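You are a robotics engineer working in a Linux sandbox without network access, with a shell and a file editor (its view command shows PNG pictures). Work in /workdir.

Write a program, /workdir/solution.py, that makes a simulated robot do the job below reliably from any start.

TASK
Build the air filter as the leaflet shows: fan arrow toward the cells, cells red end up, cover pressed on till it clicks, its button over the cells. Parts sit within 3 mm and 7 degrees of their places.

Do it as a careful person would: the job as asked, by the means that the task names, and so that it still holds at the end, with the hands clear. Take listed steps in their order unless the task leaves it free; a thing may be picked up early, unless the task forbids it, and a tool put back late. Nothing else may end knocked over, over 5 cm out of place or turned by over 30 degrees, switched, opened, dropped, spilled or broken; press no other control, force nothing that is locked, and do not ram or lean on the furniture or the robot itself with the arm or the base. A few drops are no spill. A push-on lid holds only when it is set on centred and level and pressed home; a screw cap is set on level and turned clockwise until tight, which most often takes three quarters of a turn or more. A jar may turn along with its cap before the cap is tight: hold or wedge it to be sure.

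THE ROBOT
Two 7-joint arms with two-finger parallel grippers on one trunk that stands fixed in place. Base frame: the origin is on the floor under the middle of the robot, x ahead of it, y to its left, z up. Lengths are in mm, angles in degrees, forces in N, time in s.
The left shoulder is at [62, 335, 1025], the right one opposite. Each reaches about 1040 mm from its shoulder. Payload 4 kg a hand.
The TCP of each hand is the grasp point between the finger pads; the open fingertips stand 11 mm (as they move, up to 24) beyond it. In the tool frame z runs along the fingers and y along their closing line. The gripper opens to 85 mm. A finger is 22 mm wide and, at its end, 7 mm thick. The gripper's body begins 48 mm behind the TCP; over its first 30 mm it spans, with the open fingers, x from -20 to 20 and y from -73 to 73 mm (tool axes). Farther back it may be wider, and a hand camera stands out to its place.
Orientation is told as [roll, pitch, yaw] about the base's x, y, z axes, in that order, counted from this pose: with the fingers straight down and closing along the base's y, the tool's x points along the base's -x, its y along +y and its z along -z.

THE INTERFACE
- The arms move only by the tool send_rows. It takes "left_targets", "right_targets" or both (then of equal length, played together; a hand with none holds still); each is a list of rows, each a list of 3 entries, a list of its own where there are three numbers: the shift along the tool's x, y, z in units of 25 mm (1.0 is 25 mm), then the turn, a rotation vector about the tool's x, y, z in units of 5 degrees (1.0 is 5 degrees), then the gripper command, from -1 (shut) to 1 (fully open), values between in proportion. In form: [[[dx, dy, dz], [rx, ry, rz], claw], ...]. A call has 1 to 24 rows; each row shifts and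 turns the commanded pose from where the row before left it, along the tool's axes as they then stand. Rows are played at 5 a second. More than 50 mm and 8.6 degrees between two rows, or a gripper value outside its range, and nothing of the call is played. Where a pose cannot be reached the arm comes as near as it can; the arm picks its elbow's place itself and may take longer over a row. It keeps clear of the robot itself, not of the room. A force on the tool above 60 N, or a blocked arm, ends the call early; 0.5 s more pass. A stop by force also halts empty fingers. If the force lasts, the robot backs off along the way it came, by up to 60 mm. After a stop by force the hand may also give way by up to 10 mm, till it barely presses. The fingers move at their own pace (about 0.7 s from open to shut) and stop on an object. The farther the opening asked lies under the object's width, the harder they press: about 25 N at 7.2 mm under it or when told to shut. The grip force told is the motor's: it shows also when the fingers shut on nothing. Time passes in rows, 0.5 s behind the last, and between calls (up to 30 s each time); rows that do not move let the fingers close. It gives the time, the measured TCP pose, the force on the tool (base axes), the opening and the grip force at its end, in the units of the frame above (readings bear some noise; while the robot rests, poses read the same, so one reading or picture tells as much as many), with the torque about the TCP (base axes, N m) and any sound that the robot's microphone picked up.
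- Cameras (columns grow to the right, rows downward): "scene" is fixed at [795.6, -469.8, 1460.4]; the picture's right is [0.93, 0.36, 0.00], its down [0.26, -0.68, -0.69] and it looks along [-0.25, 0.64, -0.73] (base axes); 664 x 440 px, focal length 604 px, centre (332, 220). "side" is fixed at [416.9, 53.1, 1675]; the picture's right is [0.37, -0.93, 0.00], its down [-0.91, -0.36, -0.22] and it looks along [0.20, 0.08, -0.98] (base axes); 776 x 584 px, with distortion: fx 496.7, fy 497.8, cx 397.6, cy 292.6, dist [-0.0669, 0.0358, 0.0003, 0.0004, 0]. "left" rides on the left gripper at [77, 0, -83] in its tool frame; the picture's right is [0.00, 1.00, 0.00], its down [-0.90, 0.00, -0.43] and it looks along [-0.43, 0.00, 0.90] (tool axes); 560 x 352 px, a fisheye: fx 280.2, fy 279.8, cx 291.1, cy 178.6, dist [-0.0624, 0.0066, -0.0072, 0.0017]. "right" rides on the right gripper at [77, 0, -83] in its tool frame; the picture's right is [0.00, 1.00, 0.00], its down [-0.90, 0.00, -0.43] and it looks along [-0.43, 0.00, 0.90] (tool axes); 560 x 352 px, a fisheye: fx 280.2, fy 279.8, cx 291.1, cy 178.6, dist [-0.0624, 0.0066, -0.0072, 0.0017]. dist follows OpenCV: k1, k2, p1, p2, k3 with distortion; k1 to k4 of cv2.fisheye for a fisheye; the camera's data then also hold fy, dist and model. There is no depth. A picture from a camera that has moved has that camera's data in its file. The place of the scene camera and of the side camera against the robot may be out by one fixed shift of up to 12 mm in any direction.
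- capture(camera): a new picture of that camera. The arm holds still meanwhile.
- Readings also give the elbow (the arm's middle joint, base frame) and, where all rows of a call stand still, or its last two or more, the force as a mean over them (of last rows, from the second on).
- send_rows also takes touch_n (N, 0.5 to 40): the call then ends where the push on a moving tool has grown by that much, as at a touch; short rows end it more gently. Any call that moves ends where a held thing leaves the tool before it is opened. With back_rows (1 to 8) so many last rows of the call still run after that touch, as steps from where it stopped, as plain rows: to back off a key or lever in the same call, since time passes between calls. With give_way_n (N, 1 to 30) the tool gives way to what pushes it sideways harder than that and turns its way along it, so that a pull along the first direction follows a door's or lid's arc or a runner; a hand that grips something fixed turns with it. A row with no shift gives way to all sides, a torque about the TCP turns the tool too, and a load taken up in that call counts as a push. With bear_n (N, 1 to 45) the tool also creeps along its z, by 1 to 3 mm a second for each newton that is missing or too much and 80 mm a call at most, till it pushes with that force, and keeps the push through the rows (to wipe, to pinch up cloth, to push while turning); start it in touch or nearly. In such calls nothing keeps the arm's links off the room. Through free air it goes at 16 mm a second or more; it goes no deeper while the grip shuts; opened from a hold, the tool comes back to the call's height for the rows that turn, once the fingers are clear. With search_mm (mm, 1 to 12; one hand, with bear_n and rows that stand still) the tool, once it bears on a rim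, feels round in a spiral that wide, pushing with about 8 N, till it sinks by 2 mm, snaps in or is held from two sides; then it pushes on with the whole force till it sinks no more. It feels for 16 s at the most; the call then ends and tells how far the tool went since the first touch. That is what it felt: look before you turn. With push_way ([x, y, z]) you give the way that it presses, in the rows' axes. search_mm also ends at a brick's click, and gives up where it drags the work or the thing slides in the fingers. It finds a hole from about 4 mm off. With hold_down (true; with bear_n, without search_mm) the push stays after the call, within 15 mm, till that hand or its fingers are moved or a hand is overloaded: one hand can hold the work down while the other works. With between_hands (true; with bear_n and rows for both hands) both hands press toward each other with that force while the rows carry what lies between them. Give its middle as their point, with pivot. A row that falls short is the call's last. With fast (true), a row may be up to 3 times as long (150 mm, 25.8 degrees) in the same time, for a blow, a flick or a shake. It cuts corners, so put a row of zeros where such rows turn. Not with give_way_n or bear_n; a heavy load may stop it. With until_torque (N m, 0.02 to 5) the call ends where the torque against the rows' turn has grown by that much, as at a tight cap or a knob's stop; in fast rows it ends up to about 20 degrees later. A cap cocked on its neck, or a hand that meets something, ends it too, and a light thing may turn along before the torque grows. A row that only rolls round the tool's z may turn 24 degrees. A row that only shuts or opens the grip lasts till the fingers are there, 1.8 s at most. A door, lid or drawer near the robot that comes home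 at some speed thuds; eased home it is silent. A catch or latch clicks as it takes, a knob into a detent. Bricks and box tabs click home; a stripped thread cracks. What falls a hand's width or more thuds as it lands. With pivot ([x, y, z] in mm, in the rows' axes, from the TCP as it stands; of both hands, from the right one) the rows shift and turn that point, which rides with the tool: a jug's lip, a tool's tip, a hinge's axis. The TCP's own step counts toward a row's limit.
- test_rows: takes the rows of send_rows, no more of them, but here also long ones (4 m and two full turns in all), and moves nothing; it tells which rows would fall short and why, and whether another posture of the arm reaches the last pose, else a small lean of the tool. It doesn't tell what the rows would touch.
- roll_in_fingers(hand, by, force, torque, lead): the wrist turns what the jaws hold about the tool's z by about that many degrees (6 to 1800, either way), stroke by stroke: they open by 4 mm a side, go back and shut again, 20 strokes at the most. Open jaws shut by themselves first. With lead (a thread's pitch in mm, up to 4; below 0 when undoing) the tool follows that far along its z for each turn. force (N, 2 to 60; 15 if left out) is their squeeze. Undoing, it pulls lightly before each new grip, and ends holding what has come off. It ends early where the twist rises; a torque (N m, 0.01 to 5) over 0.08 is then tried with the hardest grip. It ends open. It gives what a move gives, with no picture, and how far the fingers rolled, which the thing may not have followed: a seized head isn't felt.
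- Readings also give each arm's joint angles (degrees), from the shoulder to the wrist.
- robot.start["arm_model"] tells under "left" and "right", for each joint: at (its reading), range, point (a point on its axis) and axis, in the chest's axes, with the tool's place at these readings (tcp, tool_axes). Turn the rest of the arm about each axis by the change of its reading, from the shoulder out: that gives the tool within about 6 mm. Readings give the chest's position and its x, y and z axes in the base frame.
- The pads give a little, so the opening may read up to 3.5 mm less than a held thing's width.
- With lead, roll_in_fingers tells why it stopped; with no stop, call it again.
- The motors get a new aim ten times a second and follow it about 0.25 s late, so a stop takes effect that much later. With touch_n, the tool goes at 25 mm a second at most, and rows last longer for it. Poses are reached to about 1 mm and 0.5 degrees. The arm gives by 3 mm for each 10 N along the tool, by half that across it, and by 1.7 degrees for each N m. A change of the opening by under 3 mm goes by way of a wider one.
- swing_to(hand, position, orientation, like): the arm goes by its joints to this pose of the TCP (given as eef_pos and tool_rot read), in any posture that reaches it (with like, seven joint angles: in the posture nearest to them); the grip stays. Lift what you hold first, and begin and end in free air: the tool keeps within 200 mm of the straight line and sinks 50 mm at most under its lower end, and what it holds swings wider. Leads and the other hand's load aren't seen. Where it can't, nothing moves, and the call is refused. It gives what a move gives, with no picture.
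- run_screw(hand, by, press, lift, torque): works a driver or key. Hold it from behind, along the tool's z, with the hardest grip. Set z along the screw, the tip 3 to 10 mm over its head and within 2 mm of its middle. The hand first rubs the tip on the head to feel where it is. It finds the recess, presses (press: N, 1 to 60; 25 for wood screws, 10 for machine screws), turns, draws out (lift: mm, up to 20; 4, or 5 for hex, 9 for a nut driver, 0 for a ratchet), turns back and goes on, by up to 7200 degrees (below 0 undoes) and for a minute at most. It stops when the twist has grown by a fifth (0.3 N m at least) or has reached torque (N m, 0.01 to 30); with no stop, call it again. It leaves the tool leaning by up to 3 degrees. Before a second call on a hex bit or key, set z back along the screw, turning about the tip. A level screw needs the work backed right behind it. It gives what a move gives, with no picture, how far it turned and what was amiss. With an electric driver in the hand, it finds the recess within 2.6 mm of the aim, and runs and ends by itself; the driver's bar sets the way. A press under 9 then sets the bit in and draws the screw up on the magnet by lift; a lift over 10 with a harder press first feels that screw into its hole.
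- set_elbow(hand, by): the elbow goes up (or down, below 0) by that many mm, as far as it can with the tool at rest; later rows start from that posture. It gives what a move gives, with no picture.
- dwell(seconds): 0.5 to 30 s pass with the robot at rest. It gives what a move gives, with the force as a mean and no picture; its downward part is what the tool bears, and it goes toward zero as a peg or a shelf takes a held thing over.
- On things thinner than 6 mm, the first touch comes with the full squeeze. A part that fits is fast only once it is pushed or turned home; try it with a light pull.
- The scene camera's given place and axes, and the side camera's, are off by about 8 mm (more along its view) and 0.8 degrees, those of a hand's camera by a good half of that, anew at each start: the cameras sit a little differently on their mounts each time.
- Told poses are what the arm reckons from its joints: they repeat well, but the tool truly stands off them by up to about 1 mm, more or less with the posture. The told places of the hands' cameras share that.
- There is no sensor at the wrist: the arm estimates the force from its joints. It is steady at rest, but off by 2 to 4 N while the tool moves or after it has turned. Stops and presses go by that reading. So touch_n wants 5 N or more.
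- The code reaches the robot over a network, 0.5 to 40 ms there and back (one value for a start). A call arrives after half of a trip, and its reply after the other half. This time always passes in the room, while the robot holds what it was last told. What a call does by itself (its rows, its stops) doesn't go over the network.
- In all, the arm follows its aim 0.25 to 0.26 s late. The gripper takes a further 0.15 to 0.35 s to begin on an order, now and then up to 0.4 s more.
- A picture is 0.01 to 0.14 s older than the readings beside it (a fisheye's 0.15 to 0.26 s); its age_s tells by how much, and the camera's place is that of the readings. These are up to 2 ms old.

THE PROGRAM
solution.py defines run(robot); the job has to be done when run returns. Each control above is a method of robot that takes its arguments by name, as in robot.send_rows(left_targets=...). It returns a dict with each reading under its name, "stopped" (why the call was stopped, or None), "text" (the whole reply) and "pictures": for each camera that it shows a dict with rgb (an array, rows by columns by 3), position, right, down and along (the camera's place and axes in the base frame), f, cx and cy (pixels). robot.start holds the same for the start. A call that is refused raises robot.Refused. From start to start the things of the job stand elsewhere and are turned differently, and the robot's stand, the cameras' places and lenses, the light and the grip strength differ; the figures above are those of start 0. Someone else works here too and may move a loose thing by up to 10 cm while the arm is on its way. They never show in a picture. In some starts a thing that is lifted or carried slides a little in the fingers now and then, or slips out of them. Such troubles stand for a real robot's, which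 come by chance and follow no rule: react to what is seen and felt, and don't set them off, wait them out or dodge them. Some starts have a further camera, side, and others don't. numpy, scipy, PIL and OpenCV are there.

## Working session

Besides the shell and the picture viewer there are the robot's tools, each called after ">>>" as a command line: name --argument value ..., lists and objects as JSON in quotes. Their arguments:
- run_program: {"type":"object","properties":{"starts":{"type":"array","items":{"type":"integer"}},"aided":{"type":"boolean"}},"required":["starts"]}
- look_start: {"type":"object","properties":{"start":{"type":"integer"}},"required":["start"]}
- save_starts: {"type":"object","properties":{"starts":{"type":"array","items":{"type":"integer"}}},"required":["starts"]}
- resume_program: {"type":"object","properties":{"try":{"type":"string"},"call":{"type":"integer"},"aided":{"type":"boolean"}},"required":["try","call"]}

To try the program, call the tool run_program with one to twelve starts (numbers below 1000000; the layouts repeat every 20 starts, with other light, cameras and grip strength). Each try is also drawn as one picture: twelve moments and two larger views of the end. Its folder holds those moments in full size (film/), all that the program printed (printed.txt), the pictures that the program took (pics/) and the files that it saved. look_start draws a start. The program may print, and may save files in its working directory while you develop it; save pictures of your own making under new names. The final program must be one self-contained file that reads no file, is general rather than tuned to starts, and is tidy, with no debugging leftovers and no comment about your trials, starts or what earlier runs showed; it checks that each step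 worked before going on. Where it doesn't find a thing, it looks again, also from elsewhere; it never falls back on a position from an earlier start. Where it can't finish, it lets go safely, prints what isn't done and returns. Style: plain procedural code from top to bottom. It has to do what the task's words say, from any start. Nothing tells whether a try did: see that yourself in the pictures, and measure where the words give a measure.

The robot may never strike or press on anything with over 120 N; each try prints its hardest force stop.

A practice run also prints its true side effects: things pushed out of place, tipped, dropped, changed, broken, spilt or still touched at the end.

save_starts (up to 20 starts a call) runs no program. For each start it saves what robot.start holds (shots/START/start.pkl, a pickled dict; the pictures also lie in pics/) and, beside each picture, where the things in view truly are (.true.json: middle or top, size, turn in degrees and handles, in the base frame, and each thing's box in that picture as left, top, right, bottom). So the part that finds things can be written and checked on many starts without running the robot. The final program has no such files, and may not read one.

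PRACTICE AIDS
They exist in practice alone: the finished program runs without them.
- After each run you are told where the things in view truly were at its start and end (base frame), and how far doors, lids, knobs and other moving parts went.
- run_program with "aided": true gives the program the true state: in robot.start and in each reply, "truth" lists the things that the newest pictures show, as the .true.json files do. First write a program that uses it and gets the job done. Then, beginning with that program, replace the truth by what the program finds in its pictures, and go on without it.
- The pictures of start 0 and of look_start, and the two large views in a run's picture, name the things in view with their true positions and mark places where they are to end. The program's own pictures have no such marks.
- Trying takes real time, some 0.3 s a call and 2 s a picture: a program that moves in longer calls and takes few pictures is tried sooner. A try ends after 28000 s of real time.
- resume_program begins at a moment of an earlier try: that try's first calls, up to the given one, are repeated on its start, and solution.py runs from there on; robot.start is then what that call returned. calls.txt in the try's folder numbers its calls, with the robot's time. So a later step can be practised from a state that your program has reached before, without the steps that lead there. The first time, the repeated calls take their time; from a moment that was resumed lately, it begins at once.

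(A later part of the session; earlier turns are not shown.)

>>> run_program --starts '[3000,3001,3002,3003,3004,3005,3006,3007,3008,3009]'

```text
start 3000: the program ran to its end; ended at 417 s after 209 calls; force stops 0; side effects: none; picture: runs/029_start3000/film.png
truly, at the start (base frame, mm): filter housing middle [629.0, -50.0, 743.0], turned 87.0 degrees; dust filter middle [495.0, 34.0, 750.0], turned -68.0 degrees; carbon block middle [471.0, 149.0, 750.0], turned 122.0 degrees; carbon block middle [740.0, 211.0, 750.0], turned 177.0 degrees; filter fan middle [670.0, 233.0, 750.0], turned 97.0 degrees; battery cell middle [609.0, 80.0, 748.0], turned 91.0 degrees; battery cell middle [750.0, -74.0, 748.0], turned -125.0 degrees; filter cover middle [781.0, 93.0, 745.0], turned -133.0 degrees; air filter leaflet middle [854.0, 303.0, 863.0], turned -45.0 degrees
truly, at the end (base frame, mm): filter housing middle [629.0, -49.0, 743.0], turned 87.0 degrees; dust filter middle [625.0, -104.0, 754.0], turned 87.0 degrees; carbon block middle [627.0, -85.0, 754.0], turned -93.0 degrees; carbon block middle [627.0, -61.0, 754.0], turned 87.0 degrees; filter fan middle [629.0, -40.0, 754.0], turned 86.0 degrees; battery cell middle [630.0, -19.0, 752.0], turned 93.0 degrees; battery cell middle [632.0, 5.0, 752.0], turned -69.0 degrees; filter cover middle [629.0, -49.0, 764.0], turned 87.0 degrees
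The air filter is built.

start 3001: the program ran to its end; ended at 396 s after 202 calls; force stops 0; side effects: none; picture: runs/029_start3001/film.png
truly, at the start (base frame, mm): filter housing middle [525.0, 183.0, 743.0], turned 114.0 degrees; dust filter middle [578.0, -112.0, 750.0], turned 170.0 degrees; carbon block middle [710.0, 121.0, 750.0], turned -124.0 degrees; carbon block middle [382.0, 144.0, 750.0], turned -125.0 degrees; filter fan middle [749.0, -66.0, 750.0], turned 57.0 degrees; battery cell middle [562.0, 39.0, 748.0], turned -12.0 degrees; battery cell middle [681.0, -131.0, 748.0], turned -119.0 degrees; filter cover middle [440.0, 23.0, 745.0], turned 132.0 degrees; yellow cloth middle [811.0, -281.0, 747.0], its own corners [[762.0, -280.0, 731.0], [836.0, -336.0, 731.0], [891.0, -294.0, 731.0], [784.0, -158.0, 731.0]], 27% lying open; air filter leaflet middle [820.0, 282.0, 863.0], turned -36.0 degrees
truly, at the end (base frame, mm): filter housing middle [524.0, 186.0, 743.0], turned 115.0 degrees; dust filter middle [547.0, 135.0, 754.0], turned 115.0 degrees; carbon block middle [539.0, 153.0, 754.0], turned 115.0 degrees; carbon block middle [529.0, 174.0, 754.0], turned -65.0 degrees; filter fan middle [520.0, 194.0, 754.0], turned 115.0 degrees; battery cell middle [510.0, 213.0, 752.0], turned -113.0 degrees; battery cell middle [501.0, 234.0, 752.0], turned -108.0 degrees; filter cover middle [524.0, 186.0, 764.0], turned 115.0 degrees
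The air filter is built.

start 3002: the program ran to its end; ended at 426 s after 210 calls; force stops 0; side effects: none; picture: runs/029_start3002/film.png
truly, at the start (base frame, mm): filter housing middle [623.0, -60.0, 743.0], turned 141.0 degrees; dust filter middle [385.0, -33.0, 750.0], turned -127.0 degrees; carbon block middle [671.0, 7.0, 750.0], turned -169.0 degrees; carbon block middle [612.0, 181.0, 750.0], turned 143.0 degrees; filter fan middle [432.0, 47.0, 750.0], turned -43.0 degrees; battery cell middle [544.0, -99.0, 748.0], turned 8.0 degrees; battery cell middle [677.0, -183.0, 748.0], turned -40.0 degrees; filter cover middle [563.0, 74.0, 745.0], turned 31.0 degrees; air filter leaflet middle [791.0, 251.0, 863.0], turned -47.0 degrees; yellow cloth middle [775.0, -317.0, 747.0], its own corners [[727.0, -315.0, 731.0], [801.0, -371.0, 731.0], [856.0, -329.0, 731.0], [749.0, -194.0, 731.0]], 27% lying open
truly, at the end (base frame, mm): filter housing middle [624.0, -59.0, 743.0], turned 142.0 degrees; dust filter middle [668.0, -94.0, 754.0], turned 141.0 degrees; carbon block middle [653.0, -82.0, 754.0], turned 141.0 degrees; carbon block middle [634.0, -67.0, 754.0], turned 142.0 degrees; filter fan middle [617.0, -54.0, 754.0], turned 142.0 degrees; battery cell middle [601.0, -41.0, 752.0], turned -83.0 degrees; battery cell middle [583.0, -26.0, 752.0], turned -19.0 degrees; filter cover middle [624.0, -59.0, 764.0], turned 141.0 degrees
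The air filter is built.

start 3003: the program ran to its end; ended at 373 s after 204 calls; force stops 0; side effects: none; picture: runs/029_start3003/film.png
truly, at the start (base frame, mm): filter housing middle [656.0, 140.0, 743.0], turned 26.0 degrees; dust filter middle [622.0, 244.0, 750.0], turned 169.0 degrees; carbon block middle [494.0, 26.0, 750.0], turned -94.0 degrees; carbon block middle [644.0, -22.0, 750.0], turned 17.0 degrees; filter fan middle [681.0, 36.0, 750.0], turned -167.0 degrees; battery cell middle [518.0, 81.0, 748.0], turned -179.0 degrees; battery cell middle [647.0, -178.0, 748.0], turned 44.0 degrees; filter cover middle [437.0, 121.0, 745.0], turned -135.0 degrees; air filter leaflet middle [936.0, 285.0, 863.0], turned -43.0 degrees
truly, at the end (base frame, mm): filter housing middle [656.0, 139.0, 743.0], turned 26.0 degrees; dust filter middle [605.0, 115.0, 754.0], turned -154.0 degrees; carbon block middle [623.0, 124.0, 754.0], turned -154.0 degrees; carbon block middle [644.0, 134.0, 754.0], turned 25.0 degrees; filter fan middle [664.0, 143.0, 754.0], turned 26.0 degrees; battery cell middle [684.0, 152.0, 752.0], turned -112.0 degrees; battery cell middle [704.0, 162.0, 752.0], turned 113.0 degrees; filter cover middle [656.0, 139.0, 764.0], turned 25.0 degrees
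The air filter is built.

start 3004: the program ran to its end; ended at 400 s after 206 calls; force stops 0; side effects: none; picture: runs/029_start3004/film.png
truly, at the start (base frame, mm): filter housing middle [613.0, 65.0, 743.0], turned 34.0 degrees; dust filter middle [363.0, 55.0, 750.0], turned 43.0 degrees; carbon block middle [540.0, -85.0, 750.0], turned -10.0 degrees; carbon block middle [453.0, -46.0, 750.0], turned -52.0 degrees; filter fan middle [642.0, 208.0, 750.0], turned 65.0 degrees; battery cell middle [616.0, -170.0, 748.0], turned 20.0 degrees; battery cell middle [747.0, -183.0, 748.0], turned -138.0 degrees; filter cover middle [466.0, 173.0, 745.0], turned 55.0 degrees; air filter leaflet middle [789.0, 271.0, 863.0], turned -46.0 degrees; yellow cloth middle [811.0, -281.0, 747.0], its own corners [[762.0, -280.0, 731.0], [836.0, -336.0, 731.0], [891.0, -294.0, 731.0], [784.0, -158.0, 731.0]], 27% lying open
truly, at the end (base frame, mm): filter housing middle [612.0, 65.0, 743.0], turned 34.0 degrees; dust filter middle [566.0, 33.0, 754.0], turned -146.0 degrees; carbon block middle [582.0, 44.0, 754.0], turned -146.0 degrees; carbon block middle [602.0, 58.0, 754.0], turned -146.0 degrees; filter fan middle [620.0, 70.0, 754.0], turned 34.0 degrees; battery cell middle [656.0, 94.0, 752.0], turned 133.0 degrees; battery cell middle [637.0, 82.0, 752.0], turned -93.0 degrees; filter cover middle [612.0, 65.0, 764.0], turned 34.0 degrees
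The air filter is built.

start 3005: the program ran to its end; ended at 394 s after 198 calls; force stops 0; side effects: none; picture: runs/029_start3005/film.png
truly, at the start (base frame, mm): filter housing middle [635.0, 33.0, 743.0], turned 136.0 degrees; dust filter middle [610.0, -53.0, 750.0], turned 137.0 degrees; carbon block middle [631.0, 159.0, 750.0], turned 36.0 degrees; carbon block middle [519.0, -69.0, 750.0], turned 91.0 degrees; filter fan middle [501.0, -155.0, 750.0], turned 170.0 degrees; battery cell middle [520.0, 36.0, 748.0], turned -73.0 degrees; battery cell middle [556.0, -141.0, 748.0], turned 156.0 degrees; filter cover middle [511.0, 153.0, 745.0], turned -130.0 degrees; air filter leaflet middle [779.0, 264.0, 863.0], turned -53.0 degrees; yellow cloth middle [775.0, -317.0, 747.0], its own corners [[727.0, -315.0, 731.0], [801.0, -371.0, 731.0], [856.0, -329.0, 731.0], [749.0, -194.0, 731.0]], 27% lying open
truly, at the end (base frame, mm): filter housing middle [635.0, 33.0, 743.0], turned 136.0 degrees; dust filter middle [676.0, -5.0, 754.0], turned -43.0 degrees; carbon block middle [645.0, 25.0, 754.0], turned 136.0 degrees; carbon block middle [662.0, 8.0, 754.0], turned 136.0 degrees; filter fan middle [629.0, 39.0, 754.0], turned 136.0 degrees; battery cell middle [597.0, 70.0, 752.0], turned -165.0 degrees; battery cell middle [613.0, 55.0, 752.0], turned -152.0 degrees; filter cover middle [635.0, 33.0, 764.0], turned 137.0 degrees
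The air filter is built.

start 3006: the program ran to its end; ended at 455 s after 226 calls; force stops 0; side effects: none; picture: runs/029_start3006/film.png
truly, at the start (base frame, mm): filter housing middle [655.0, -34.0, 743.0], turned -143.0 degrees; dust filter middle [416.0, -89.0, 750.0], turned -167.0 degrees; carbon block middle [665.0, 160.0, 750.0], turned -11.0 degrees; carbon block middle [618.0, 73.0, 750.0], turned 146.0 degrees; filter fan middle [588.0, 9.0, 750.0], turned -32.0 degrees; battery cell middle [478.0, -79.0, 748.0], turned -121.0 degrees; battery cell middle [629.0, -228.0, 748.0], turned 40.0 degrees; filter cover middle [483.0, 131.0, 745.0], turned 98.0 degrees; yellow cloth middle [775.0, -317.0, 747.0], its own corners [[727.0, -315.0, 731.0], [801.0, -371.0, 731.0], [856.0, -329.0, 731.0], [749.0, -194.0, 731.0]], 27% lying open; air filter leaflet middle [809.0, 262.0, 863.0], turned -48.0 degrees
truly, at the end (base frame, mm): filter housing middle [655.0, -33.0, 743.0], turned -142.0 degrees; dust filter middle [699.0, 2.0, 754.0], turned -142.0 degrees; carbon block middle [665.0, -25.0, 754.0], turned 38.0 degrees; carbon block middle [683.0, -10.0, 754.0], turned 38.0 degrees; filter fan middle [648.0, -38.0, 754.0], turned -141.0 degrees; battery cell middle [613.0, -66.0, 752.0], turned -93.0 degrees; battery cell middle [631.0, -51.0, 752.0], turned 145.0 degrees; filter cover middle [655.0, -33.0, 764.0], turned -142.0 degrees
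The air filter is built.

start 3007: the program ran to its end; ended at 396 s after 200 calls; force stops 0; side effects: none; picture: runs/029_start3007/film.png
truly, at the start (base frame, mm): filter housing middle [541.0, -80.0, 743.0], turned -118.0 degrees; dust filter middle [520.0, 144.0, 750.0], turned -130.0 degrees; carbon block middle [619.0, 152.0, 750.0], turned -147.0 degrees; carbon block middle [674.0, -165.0, 750.0], turned 95.0 degrees; filter fan middle [656.0, 96.0, 750.0], turned -15.0 degrees; battery cell middle [612.0, -132.0, 748.0], turned 104.0 degrees; battery cell middle [725.0, -314.0, 748.0], turned 66.0 degrees; filter cover middle [722.0, -8.0, 745.0], turned 177.0 degrees; air filter leaflet middle [824.0, 227.0, 863.0], turned -50.0 degrees
truly, at the end (base frame, mm): filter housing middle [542.0, -81.0, 743.0], turned -118.0 degrees; dust filter middle [568.0, -31.0, 754.0], turned -118.0 degrees; carbon block middle [548.0, -70.0, 754.0], turned 62.0 degrees; carbon block middle [559.0, -49.0, 754.0], turned 62.0 degrees; filter fan middle [538.0, -89.0, 754.0], turned -118.0 degrees; battery cell middle [517.0, -128.0, 752.0], turned -173.0 degrees; battery cell middle [528.0, -108.0, 752.0], turned 178.0 degrees; filter cover middle [542.0, -81.0, 764.0], turned -118.0 degrees
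The air filter is built.

start 3008: the program ran to its end; ended at 389 s after 199 calls; force stops 0; side effects: none; picture: runs/029_start3008/film.png
truly, at the start (base frame, mm): filter housing middle [683.0, 53.0, 743.0], turned 38.0 degrees; dust filter middle [399.0, 22.0, 750.0], turned 155.0 degrees; carbon block middle [346.0, 73.0, 750.0], turned -158.0 degrees; carbon block middle [588.0, -7.0, 750.0], turned 44.0 degrees; filter fan middle [591.0, 132.0, 750.0], turned -165.0 degrees; battery cell middle [538.0, 32.0, 748.0], turned -112.0 degrees; battery cell middle [687.0, -46.0, 748.0], turned 17.0 degrees; filter cover middle [482.0, 126.0, 745.0], turned 51.0 degrees; air filter leaflet middle [822.0, 290.0, 863.0], turned -51.0 degrees; yellow cloth middle [811.0, -281.0, 747.0], its own corners [[762.0, -280.0, 731.0], [836.0, -336.0, 731.0], [891.0, -294.0, 731.0], [784.0, -158.0, 731.0]], 27% lying open
truly, at the end (base frame, mm): filter housing middle [683.0, 52.0, 743.0], turned 38.0 degrees; dust filter middle [639.0, 17.0, 754.0], turned 38.0 degrees; carbon block middle [654.0, 29.0, 754.0], turned 38.0 degrees; carbon block middle [674.0, 44.0, 754.0], turned 38.0 degrees; filter fan middle [690.0, 58.0, 754.0], turned 38.0 degrees; battery cell middle [707.0, 71.0, 752.0], turned 131.0 degrees; battery cell middle [724.0, 85.0, 752.0], turned 98.0 degrees; filter cover middle [683.0, 52.0, 764.0], turned 38.0 degrees
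The air filter is built.

start 3009: the program ran to its end; ended at 435 s after 211 calls; force stops 0; side effects: none; picture: runs/029_start3009/film.png
truly, at the start (base frame, mm): filter housing middle [559.0, -95.0, 743.0], turned 73.0 degrees; dust filter middle [652.0, 127.0, 750.0], turned -87.0 degrees; carbon block middle [419.0, 31.0, 750.0], turned -44.0 degrees; carbon block middle [420.0, 165.0, 750.0], turned 141.0 degrees; filter fan middle [617.0, -186.0, 750.0], turned -129.0 degrees; battery cell middle [508.0, 0.0, 748.0], turned -7.0 degrees; battery cell middle [731.0, -204.0, 748.0], turned -175.0 degrees; filter cover middle [608.0, 69.0, 745.0], turned -52.0 degrees; air filter leaflet middle [785.0, 257.0, 863.0], turned -57.0 degrees
truly, at the end (base frame, mm): filter housing middle [562.0, -93.0, 743.0], turned 71.0 degrees; dust filter middle [544.0, -147.0, 754.0], turned 71.0 degrees; carbon block middle [550.0, -128.0, 754.0], turned 71.0 degrees; carbon block middle [558.0, -105.0, 754.0], turned 71.0 degrees; filter fan middle [564.0, -85.0, 754.0], turned 72.0 degrees; battery cell middle [579.0, -43.0, 752.0], turned -97.0 degrees; battery cell middle [572.0, -64.0, 752.0], turned -96.0 degrees; filter cover middle [562.0, -93.0, 764.0], turned 71.0 degrees
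The air filter is built.
```

```bash
cd /workdir && md5sum solution.py dev/final_029.py && wc -l solution.py && ls runs | tail -20 && for d in runs/029_start30*; do echo $d $(wc -l < $d/calls.txt) $(cat $d/printed.txt | head -5); done
```

```text
b69d6035a9e06ab43173327e1718129e  solution.py
b69d6035a9e06ab43173327e1718129e  dev/final_029.py
1317 solution.py
025_start1113
025_start1114
025_start1115
025_start1116
025_start1117
025_start1118
025_start1119
028_start1112
028_start2112
028_start23
029_start3000
029_start3001
029_start3002
029_start3003
029_start3004
029_start3005
029_start3006
029_start3007
029_start3008
029_start3009
runs/029_start3000 209 The air filter is built.
runs/029_start3001 202 The air filter is built.
runs/029_start3002 210 The air filter is built.
runs/029_start3003 204 The air filter is built.
runs/029_start3004 206 The air filter is built.
runs/029_start3005 198 The air filter is built.
runs/029_start3006 226 The air filter is built.
runs/029_start3007 200 The air filter is built.
runs/029_start3008 199 The air filter is built.
runs/029_start3009 211 The air filter is built.
```

>>> run_program --starts '[3010,3011,3012,3013,3014,3015,3016,3017,3018,3019]'

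```text
start 3010: the program ran to its end; ended at 427 s after 212 calls; force stops 0; side effects: none; picture: runs/030_start3010/film.png
truly, at the start (base frame, mm): filter housing middle [615.0, -78.0, 743.0], turned 105.0 degrees; dust filter middle [587.0, 50.0, 750.0], turned 56.0 degrees; carbon block middle [536.0, 99.0, 750.0], turned 80.0 degrees; carbon block middle [454.0, -53.0, 750.0], turned -107.0 degrees; filter fan middle [743.0, -125.0, 750.0], turned 131.0 degrees; battery cell middle [479.0, 89.0, 748.0], turned 24.0 degrees; battery cell middle [765.0, -59.0, 748.0], turned 41.0 degrees; filter cover middle [462.0, 194.0, 745.0], turned 76.0 degrees; air filter leaflet middle [742.0, 233.0, 863.0], turned -41.0 degrees; yellow cloth middle [811.0, -281.0, 747.0], its own corners [[762.0, -280.0, 731.0], [836.0, -336.0, 731.0], [891.0, -294.0, 731.0], [784.0, -158.0, 731.0]], 27% lying open
truly, at the end (base frame, mm): filter housing middle [615.0, -78.0, 743.0], turned 105.0 degrees; dust filter middle [630.0, -132.0, 754.0], turned -75.0 degrees; carbon block middle [619.0, -90.0, 754.0], turned 105.0 degrees; carbon block middle [625.0, -113.0, 754.0], turned 104.0 degrees; filter fan middle [613.0, -70.0, 754.0], turned 105.0 degrees; battery cell middle [607.0, -49.0, 752.0], turned 27.0 degrees; battery cell middle [602.0, -26.0, 752.0], turned 119.0 degrees; filter cover middle [615.0, -78.0, 764.0], turned 105.0 degrees; air filter leaflet middle [742.0, 233.0, 863.0], turned -41.0 degrees
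The air filter is built.

start 3011: the program ran to its end; ended at 451 s after 237 calls; force stops 0; side effects: none; picture: runs/030_start3011/film.png
truly, at the start (base frame, mm): filter housing middle [648.0, 196.0, 743.0], turned 133.0 degrees; dust filter middle [611.0, 70.0, 750.0], turned -45.0 degrees; carbon block middle [746.0, -47.0, 750.0], turned -107.0 degrees; carbon block middle [410.0, 51.0, 750.0], turned 18.0 degrees; filter fan middle [556.0, -84.0, 750.0], turned -8.0 degrees; battery cell middle [686.0, 25.0, 748.0], turned 47.0 degrees; battery cell middle [704.0, -139.0, 748.0], turned 154.0 degrees; filter cover middle [527.0, 116.0, 745.0], turned 4.0 degrees; air filter leaflet middle [851.0, 351.0, 863.0], turned -44.0 degrees; yellow cloth middle [846.0, -246.0, 747.0], its own corners [[797.0, -245.0, 731.0], [872.0, -301.0, 731.0], [927.0, -258.0, 731.0], [819.0, -123.0, 731.0]], 27% lying open
truly, at the end (base frame, mm): filter housing middle [647.0, 196.0, 743.0], turned 133.0 degrees; dust filter middle [686.0, 155.0, 754.0], turned -46.0 degrees; carbon block middle [656.0, 187.0, 754.0], turned -46.0 degrees; carbon block middle [672.0, 169.0, 754.0], turned -46.0 degrees; filter fan middle [641.0, 202.0, 754.0], turned 133.0 degrees; battery cell middle [627.0, 218.0, 752.0], turned 60.0 degrees; battery cell middle [610.0, 235.0, 752.0], turned 150.0 degrees; filter cover middle [647.0, 196.0, 764.0], turned 134.0 degrees
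The air filter is built.

start 3012: the program ran to its end; ended at 407 s after 198 calls; force stops 0; side effects: none; picture: runs/030_start3012/film.png
truly, at the start (base frame, mm): filter housing middle [556.0, 63.0, 743.0], turned -63.0 degrees; dust filter middle [507.0, 242.0, 750.0], turned -177.0 degrees; carbon block middle [701.0, 20.0, 750.0], turned -76.0 degrees; carbon block middle [657.0, -97.0, 750.0], turned 115.0 degrees; filter fan middle [724.0, 128.0, 750.0], turned 37.0 degrees; battery cell middle [486.0, -1.0, 748.0], turned 147.0 degrees; battery cell middle [794.0, -157.0, 748.0], turned 145.0 degrees; filter cover middle [667.0, 255.0, 745.0], turned -16.0 degrees
truly, at the end (base frame, mm): filter housing middle [555.0, 66.0, 743.0], turned -64.0 degrees; dust filter middle [530.0, 117.0, 754.0], turned 116.0 degrees; carbon block middle [549.0, 77.0, 754.0], turned 115.0 degrees; carbon block middle [540.0, 99.0, 754.0], turned 116.0 degrees; filter fan middle [558.0, 58.0, 754.0], turned -64.0 degrees; battery cell middle [568.0, 40.0, 752.0], turned 52.0 degrees; battery cell middle [578.0, 18.0, 752.0], turned 59.0 degrees; filter cover middle [555.0, 66.0, 764.0], turned -64.0 degrees
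The air filter is built.

start 3013: the program ran to its end; ended at 450 s after 240 calls; force stops 0; side effects: none; picture: runs/030_start3013/film.png
truly, at the start (base frame, mm): filter housing middle [702.0, -25.0, 743.0], turned -129.0 degrees; dust filter middle [545.0, 84.0, 750.0], turned -86.0 degrees; carbon block middle [723.0, 318.0, 750.0], turned -16.0 degrees; carbon block middle [529.0, 151.0, 750.0], turned -116.0 degrees; filter fan middle [737.0, -114.0, 750.0], turned 165.0 degrees; battery cell middle [636.0, 99.0, 748.0], turned -18.0 degrees; battery cell middle [790.0, 50.0, 748.0], turned -2.0 degrees; filter cover middle [733.0, 191.0, 745.0], turned 119.0 degrees
truly, at the end (base frame, mm): filter housing middle [701.0, -26.0, 743.0], turned -129.0 degrees; dust filter middle [736.0, 18.0, 754.0], turned -129.0 degrees; carbon block middle [709.0, -16.0, 754.0], turned -129.0 degrees; carbon block middle [724.0, 2.0, 754.0], turned -129.0 degrees; filter fan middle [696.0, -33.0, 754.0], turned -129.0 degrees; battery cell middle [683.0, -49.0, 752.0], turned 2.0 degrees; battery cell middle [668.0, -68.0, 752.0], turned 20.0 degrees; filter cover middle [701.0, -26.0, 764.0], turned -128.0 degrees
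The air filter is built.

start 3014: the program ran to its end; ended at 431 s after 207 calls; force stops 0; side effects: none; picture: runs/030_start3014/film.png
truly, at the start (base frame, mm): filter housing middle [700.0, 86.0, 743.0], turned -132.0 degrees; dust filter middle [515.0, 20.0, 750.0], turned 127.0 degrees; carbon block middle [608.0, 94.0, 750.0], turned 76.0 degrees; carbon block middle [589.0, 28.0, 750.0], turned 151.0 degrees; filter fan middle [740.0, -62.0, 750.0], turned 98.0 degrees; battery cell middle [580.0, 161.0, 748.0], turned 149.0 degrees; battery cell middle [664.0, -113.0, 748.0], turned -47.0 degrees; filter cover middle [565.0, 272.0, 745.0], turned -146.0 degrees; air filter leaflet middle [851.0, 328.0, 863.0], turned -45.0 degrees; yellow cloth middle [846.0, -246.0, 747.0], its own corners [[797.0, -245.0, 731.0], [872.0, -301.0, 731.0], [927.0, -258.0, 731.0], [819.0, -123.0, 731.0]], 27% lying open
truly, at the end (base frame, mm): filter housing middle [703.0, 84.0, 743.0], turned -132.0 degrees; dust filter middle [742.0, 126.0, 754.0], turned -132.0 degrees; carbon block middle [712.0, 94.0, 754.0], turned -133.0 degrees; carbon block middle [728.0, 111.0, 754.0], turned -132.0 degrees; filter fan middle [698.0, 77.0, 754.0], turned -132.0 degrees; battery cell middle [683.0, 63.0, 752.0], turned -105.0 degrees; battery cell middle [668.0, 44.0, 752.0], turned -103.0 degrees; filter cover middle [703.0, 84.0, 764.0], turned -132.0 degrees
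The air filter is built.

start 3015: the program ran to its end; ended at 491 s after 261 calls; force stops 0; side effects: none; picture: runs/030_start3015/film.png
truly, at the start (base frame, mm): filter housing middle [704.0, 163.0, 743.0], turned -7.0 degrees; dust filter middle [707.0, -3.0, 750.0], turned 114.0 degrees; carbon block middle [615.0, -42.0, 750.0], turned -67.0 degrees; carbon block middle [548.0, 195.0, 750.0], turned -158.0 degrees; filter fan middle [752.0, -89.0, 750.0], turned 165.0 degrees; battery cell middle [698.0, 69.0, 748.0], turned -7.0 degrees; battery cell middle [721.0, -153.0, 748.0], turned 110.0 degrees; filter cover middle [864.0, 33.0, 745.0], turned 171.0 degrees; yellow cloth middle [625.0, -372.0, 747.0], its own corners [[591.0, -337.0, 731.0], [604.0, -429.0, 731.0], [673.0, -438.0, 731.0], [693.0, -266.0, 731.0]], 27% lying open
truly, at the end (base frame, mm): filter housing middle [705.0, 163.0, 743.0], turned -7.0 degrees; dust filter middle [648.0, 170.0, 754.0], turned 174.0 degrees; carbon block middle [669.0, 168.0, 754.0], turned -7.0 degrees; carbon block middle [692.0, 165.0, 754.0], turned 173.0 degrees; filter fan middle [713.0, 162.0, 754.0], turned -7.0 degrees; battery cell middle [735.0, 159.0, 752.0], turned 82.0 degrees; battery cell middle [757.0, 157.0, 752.0], turned 147.0 degrees; filter cover middle [705.0, 163.0, 764.0], turned -6.0 degrees; yellow cloth middle [625.0, -372.0, 747.0], its own corners [[591.0, -337.0, 731.0], [604.0, -429.0, 731.0], [673.0, -438.0, 731.0], [693.0, -266.0, 731.0]], 27% lying open
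The air filter is built.

start 3016: the program ran to its end; ended at 623 s after 310 calls; force stops 0; side effects: none; picture: runs/030_start3016/film.png
truly, at the start (base frame, mm): filter housing middle [673.0, -80.0, 743.0], turned -171.0 degrees; dust filter middle [359.0, 150.0, 750.0], turned 36.0 degrees; carbon block middle [556.0, 61.0, 750.0], turned -30.0 degrees; carbon block middle [695.0, 117.0, 750.0], turned 148.0 degrees; filter fan middle [554.0, -48.0, 750.0], turned 73.0 degrees; battery cell middle [402.0, 104.0, 748.0], turned -146.0 degrees; battery cell middle [576.0, -133.0, 748.0], turned -66.0 degrees; filter cover middle [520.0, 145.0, 745.0], turned -144.0 degrees; air filter leaflet middle [816.0, 287.0, 863.0], turned -48.0 degrees; yellow cloth middle [811.0, -281.0, 747.0], its own corners [[762.0, -280.0, 731.0], [836.0, -336.0, 731.0], [891.0, -294.0, 731.0], [784.0, -158.0, 731.0]], 27% lying open
truly, at the end (base frame, mm): filter housing middle [674.0, -79.0, 743.0], turned -172.0 degrees; dust filter middle [730.0, -72.0, 754.0], turned 8.0 degrees; carbon block middle [711.0, -74.0, 754.0], turned -172.0 degrees; carbon block middle [687.0, -78.0, 754.0], turned -171.0 degrees; filter fan middle [666.0, -80.0, 754.0], turned -172.0 degrees; battery cell middle [622.0, -87.0, 752.0], turned 49.0 degrees; battery cell middle [644.0, -84.0, 752.0], turned -68.0 degrees; filter cover middle [674.0, -79.0, 764.0], turned -172.0 degrees
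The air filter is built.

start 3017: the program ran to its end; ended at 475 s after 231 calls; force stops 0; side effects: none; picture: runs/030_start3017/film.png
truly, at the start (base frame, mm): filter housing middle [569.0, -80.0, 743.0], turned 80.0 degrees; dust filter middle [379.0, 105.0, 750.0], turned -174.0 degrees; carbon block middle [424.0, 158.0, 750.0], turned 37.0 degrees; carbon block middle [425.0, -14.0, 750.0], turned -68.0 degrees; filter fan middle [709.0, -60.0, 750.0], turned 95.0 degrees; battery cell middle [780.0, 55.0, 748.0], turned 101.0 degrees; battery cell middle [638.0, -211.0, 748.0], turned -137.0 degrees; filter cover middle [646.0, 75.0, 745.0], turned -58.0 degrees; air filter leaflet middle [788.0, 262.0, 863.0], turned -43.0 degrees; yellow cloth middle [811.0, -281.0, 747.0], its own corners [[762.0, -280.0, 731.0], [836.0, -336.0, 731.0], [891.0, -294.0, 731.0], [784.0, -158.0, 731.0]], 27% lying open
truly, at the end (base frame, mm): filter housing middle [574.0, -77.0, 743.0], turned 83.0 degrees; dust filter middle [567.0, -132.0, 754.0], turned 83.0 degrees; carbon block middle [572.0, -89.0, 754.0], turned -97.0 degrees; carbon block middle [569.0, -113.0, 754.0], turned 83.0 degrees; filter fan middle [575.0, -68.0, 754.0], turned 83.0 degrees; battery cell middle [580.0, -24.0, 752.0], turned -153.0 degrees; battery cell middle [578.0, -47.0, 752.0], turned 169.0 degrees; filter cover middle [574.0, -77.0, 764.0], turned 83.0 degrees
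The air filter is built.

start 3018: the program ran to its end; ended at 559 s after 287 calls; force stops 0; side effects: none; picture: runs/030_start3018/film.png
truly, at the start (base frame, mm): filter housing middle [526.0, 36.0, 743.0], turned -128.0 degrees; dust filter middle [355.0, 121.0, 750.0], turned -77.0 degrees; carbon block middle [538.0, -135.0, 750.0], turned 67.0 degrees; carbon block middle [470.0, 195.0, 750.0], turned -92.0 degrees; filter fan middle [705.0, -126.0, 750.0], turned 52.0 degrees; battery cell middle [597.0, -7.0, 748.0], turned -60.0 degrees; battery cell middle [681.0, -28.0, 748.0], turned -164.0 degrees; filter cover middle [668.0, 163.0, 745.0], turned -73.0 degrees; yellow cloth middle [811.0, -281.0, 747.0], its own corners [[762.0, -280.0, 731.0], [836.0, -336.0, 731.0], [891.0, -294.0, 731.0], [784.0, -158.0, 731.0]], 27% lying open
truly, at the end (base frame, mm): filter housing middle [528.0, 34.0, 743.0], turned -129.0 degrees; dust filter middle [564.0, 78.0, 754.0], turned 51.0 degrees; carbon block middle [536.0, 44.0, 754.0], turned 51.0 degrees; carbon block middle [551.0, 63.0, 754.0], turned -129.0 degrees; filter fan middle [523.0, 27.0, 754.0], turned -129.0 degrees; battery cell middle [508.0, 11.0, 752.0], turned 30.0 degrees; battery cell middle [494.0, -8.0, 752.0], turned -29.0 degrees; filter cover middle [528.0, 34.0, 764.0], turned -129.0 degrees
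The air filter is built.

start 3019: the program ran to its end; ended at 392 s after 215 calls; force stops 0; side effects: none; picture: runs/030_start3019/film.png
truly, at the start (base frame, mm): filter housing middle [549.0, 18.0, 743.0], turned -174.0 degrees; dust filter middle [490.0, 109.0, 750.0], turned 111.0 degrees; carbon block middle [686.0, 244.0, 750.0], turned -22.0 degrees; carbon block middle [443.0, 146.0, 750.0], turned -65.0 degrees; filter fan middle [705.0, -61.0, 750.0], turned 156.0 degrees; battery cell middle [679.0, 50.0, 748.0], turned 139.0 degrees; battery cell middle [729.0, -203.0, 748.0], turned 127.0 degrees; filter cover middle [587.0, 194.0, 745.0], turned -17.0 degrees; air filter leaflet middle [838.0, 324.0, 863.0], turned -48.0 degrees
truly, at the end (base frame, mm): filter housing middle [547.0, 18.0, 743.0], turned -174.0 degrees; dust filter middle [603.0, 23.0, 754.0], turned -174.0 degrees; carbon block middle [560.0, 19.0, 754.0], turned 6.0 degrees; carbon block middle [583.0, 21.0, 754.0], turned 6.0 degrees; filter fan middle [539.0, 17.0, 754.0], turned -174.0 degrees; battery cell middle [494.0, 12.0, 752.0], turned 132.0 degrees; battery cell middle [517.0, 15.0, 752.0], turned -164.0 degrees; filter cover middle [547.0, 18.0, 764.0], turned -174.0 degrees
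The air filter is built.
```

```bash
cd /workdir && md5sum solution.py && ls runs/030_start3016 && head -30 runs/030_start3016/calls.txt | cut -c1-260 && for d in runs/030_start30*; do echo $d $(wc -l < $d/calls.txt) $(ls $d/pics/*.png | wc -l) $(cat $d/printed.txt | head -5); done
```

```text
b69d6035a9e06ab43173327e1718129e  solution.py
calls.txt
film
film.png
pics
printed.txt
solution.py
1 3.0 s send_rows
2 8.2 s send_rows
3 12.8 s send_rows
4 12.8 s capture
5 16.1 s send_rows
6 16.1 s capture
7 19.8 s send_rows
8 19.8 s capture
9 23.6 s send_rows
10 23.6 s capture
11 27.1 s send_rows
12 27.1 s capture
13 31.0 s send_rows
14 36.3 s send_rows
15 39.4 s send_rows
16 39.4 s capture
17 42.5 s send_rows
18 42.5 s capture
19 46.2 s send_rows
20 46.2 s capture
21 50.0 s send_rows
22 50.0 s capture
23 53.5 s send_rows
24 53.5 s capture
25 81.1 s send_rows
26 81.1 s capture
27 84.9 s send_rows
28 84.9 s capture
29 88.6 s send_rows
30 88.6 s capture
runs/030_start3010 212 60 The air filter is built.
runs/030_start3011 237 63 The air filter is built.
runs/030_start3012 198 60 The air filter is built.
runs/030_start3013 240 66 The air filter is built.
runs/030_start3014 207 62 The air filter is built.
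runs/030_start3015 261 72 The air filter is built.
runs/030_start3016 310 82 The air filter is built.
runs/030_start3017 231 62 The air filter is built.
runs/030_start3018 287 76 The air filter is built.
runs/030_start3019 215 59 The air filter is built.
```

```bash
cd /workdir && sed -n 1,140p solution.py
```

```text
"""Builds the air filter: finds the parts with the hand cameras, sets them into the housing and presses the cover on.

Poses are 4 x 4 matrices in the base frame (mm). A part's frame lies in its middle, with z up when it stands
upright and x toward the cells' end of the filter.
"""
import itertools

import cv2
import numpy as np
from numpy.linalg import inv, norm
from scipy.spatial.transform import Rotation

HANDS = ("left", "right")
SIZE = {"housing": (139, 54, 26), "dust filter": (12, 40, 40), "carbon block": (20, 40, 40),
        "fan": (15, 40, 40), "cell": (18, 18, 37), "cover": (139, 54, 31)}
STEPS = [("dust filter", (-56.6, 0, 11)), ("carbon block", (-36.5, 0, 11)), ("carbon block", (-12.9, 0, 11)),
         ("fan", (8.6, 0, 11)), ("cell", (30.2, 0, 9.3)), ("cell", (53.0, 0, 9.3)), ("cover", (0, 0, 20.7))]
UPPER_ARM, FOREARM, HAND_LENGTH, REACH = 420.8, 314.4, 309.5, 724.0
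LIFT = 62.0
S = {}  # what the program knows of the robot and the table


# ---------------------------------------------------------------- geometry

def turn(axis, degrees):
    T = np.eye(4)
    T[:3, :3] = Rotation.from_euler(axis, degrees, degrees=True).as_matrix()
    return T


def shift(x, y, z):
    T = np.eye(4)
    T[:3, 3] = x, y, z
    return T


def raised(T, height):
    return shift(0, 0, height) @ T


def apply(T, points):
    return np.asarray(points, float) @ T[:3, :3].T + T[:3, 3]


def rotation_vector(T):
    return Rotation.from_matrix(T[:3, :3]).as_rotvec(degrees=True)


def nudge(v):
    T = shift(*v[:3])
    T[:3, :3] = Rotation.from_rotvec(v[3:6], degrees=True).as_matrix()
    return T


def heading(T):
    return np.degrees(np.arctan2(-T[0, 1], T[1, 1]))


def slant(T):
    """Degrees between the pose's z axis and the vertical line."""
    return np.degrees(np.arccos(min(1, abs(T[2, 2]))))


def differ(A, B):
    """Whether two poses lie farther apart than two sightings of one thing do."""
    return norm(A[:3, 3] - B[:3, 3]) > 8 or norm(rotation_vector(inv(A) @ B)) > 8


def wrap(degrees):
    return (degrees + 180) % 360 - 180


def tool_at(position, yaw, lean=0.0):
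    return shift(*position) @ turn("z", yaw) @ turn("y", lean + 180)


def box_grid(low, high, count=5):
    return np.array(list(itertools.product(*np.linspace(low, high, count).T)))


def corners(kind, count=2):
    half = np.array(SIZE[kind]) / 2
    return box_grid(-half, half, count)


def top_of(part):
    return apply(part["pose"], corners(part["kind"]))[:, 2].max()


# ---------------------------------------------------------------- moving the arms

def tool(hand):
    """The hand's pose; its offset makes both arms agree on the table's height."""
    told = shift(*S["readings"][hand + "_eef_pos"]) @ turn("xyz", S["readings"][hand + "_tool_rot"]) @ turn("y", 180)
    return raised(told, S["offset"][hand])


def opening(hand):
    return S["readings"][hand + "_width"]


def fingertip(width):
    """How far the fingertips stand beyond the TCP at that opening."""
    return np.interp(width, [19, 41, 56, 70, 85], [24.2, 22.7, 20.2, 16.5, 11.2])


def posture(hand, T):
    """Shoulder-to-wrist distance, wrist bend and wrist twist (0 to 360) with the elbow on top."""
    arm = T[:3, 3] - HAND_LENGTH * T[:3, 2] - S["shoulder"][hand]
    reach = norm(arm)
    along = arm / reach
    up = np.array([0, 0, 1.0]) - along * along[2]
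    cosine = min(1, max(-1, (reach ** 2 + FOREARM ** 2 - UPPER_ARM ** 2) / (2 * reach * FOREARM)))
    x, y, z = (cosine * along - np.sqrt(1 - cosine ** 2) * up / norm(up)) @ T[:3, :3]
    return reach, np.degrees(np.arctan2(np.hypot(x, y), z)), np.degrees(np.arctan2(y, -x)) % 360


def in_reach(hand, T, slack=0.0):
    reach, bend, twist = posture(hand, T)
    return 270 < reach < REACH + slack and 18 - slack < bend < 110 + slack / 2 and abs(twist - 180) < 164 + slack


def pulled_in(hand, T, reach=REACH):
    """The pose moved level toward the shoulder as far as it takes to reach it."""
    arm = T[:3, 3] - HAND_LENGTH * T[:3, 2] - S["shoulder"][hand]
    level = norm(arm[:2])
    excess = max(0.0, level - np.sqrt(reach ** 2 - arm[2] ** 2))
    return shift(*(-excess * arm[:2] / level), 0) @ T


def bearing(hand, position):
    return np.degrees(np.arctan2(*(position - S["shoulder"][hand])[1::-1]))


def facing(hand, position, twist, lean=0.0):
    """A tool pose at that position, with about that wrist twist."""
    return tool_at(position, bearing(hand, position) - twist, lean)


def between(A, B, swing, step):
```

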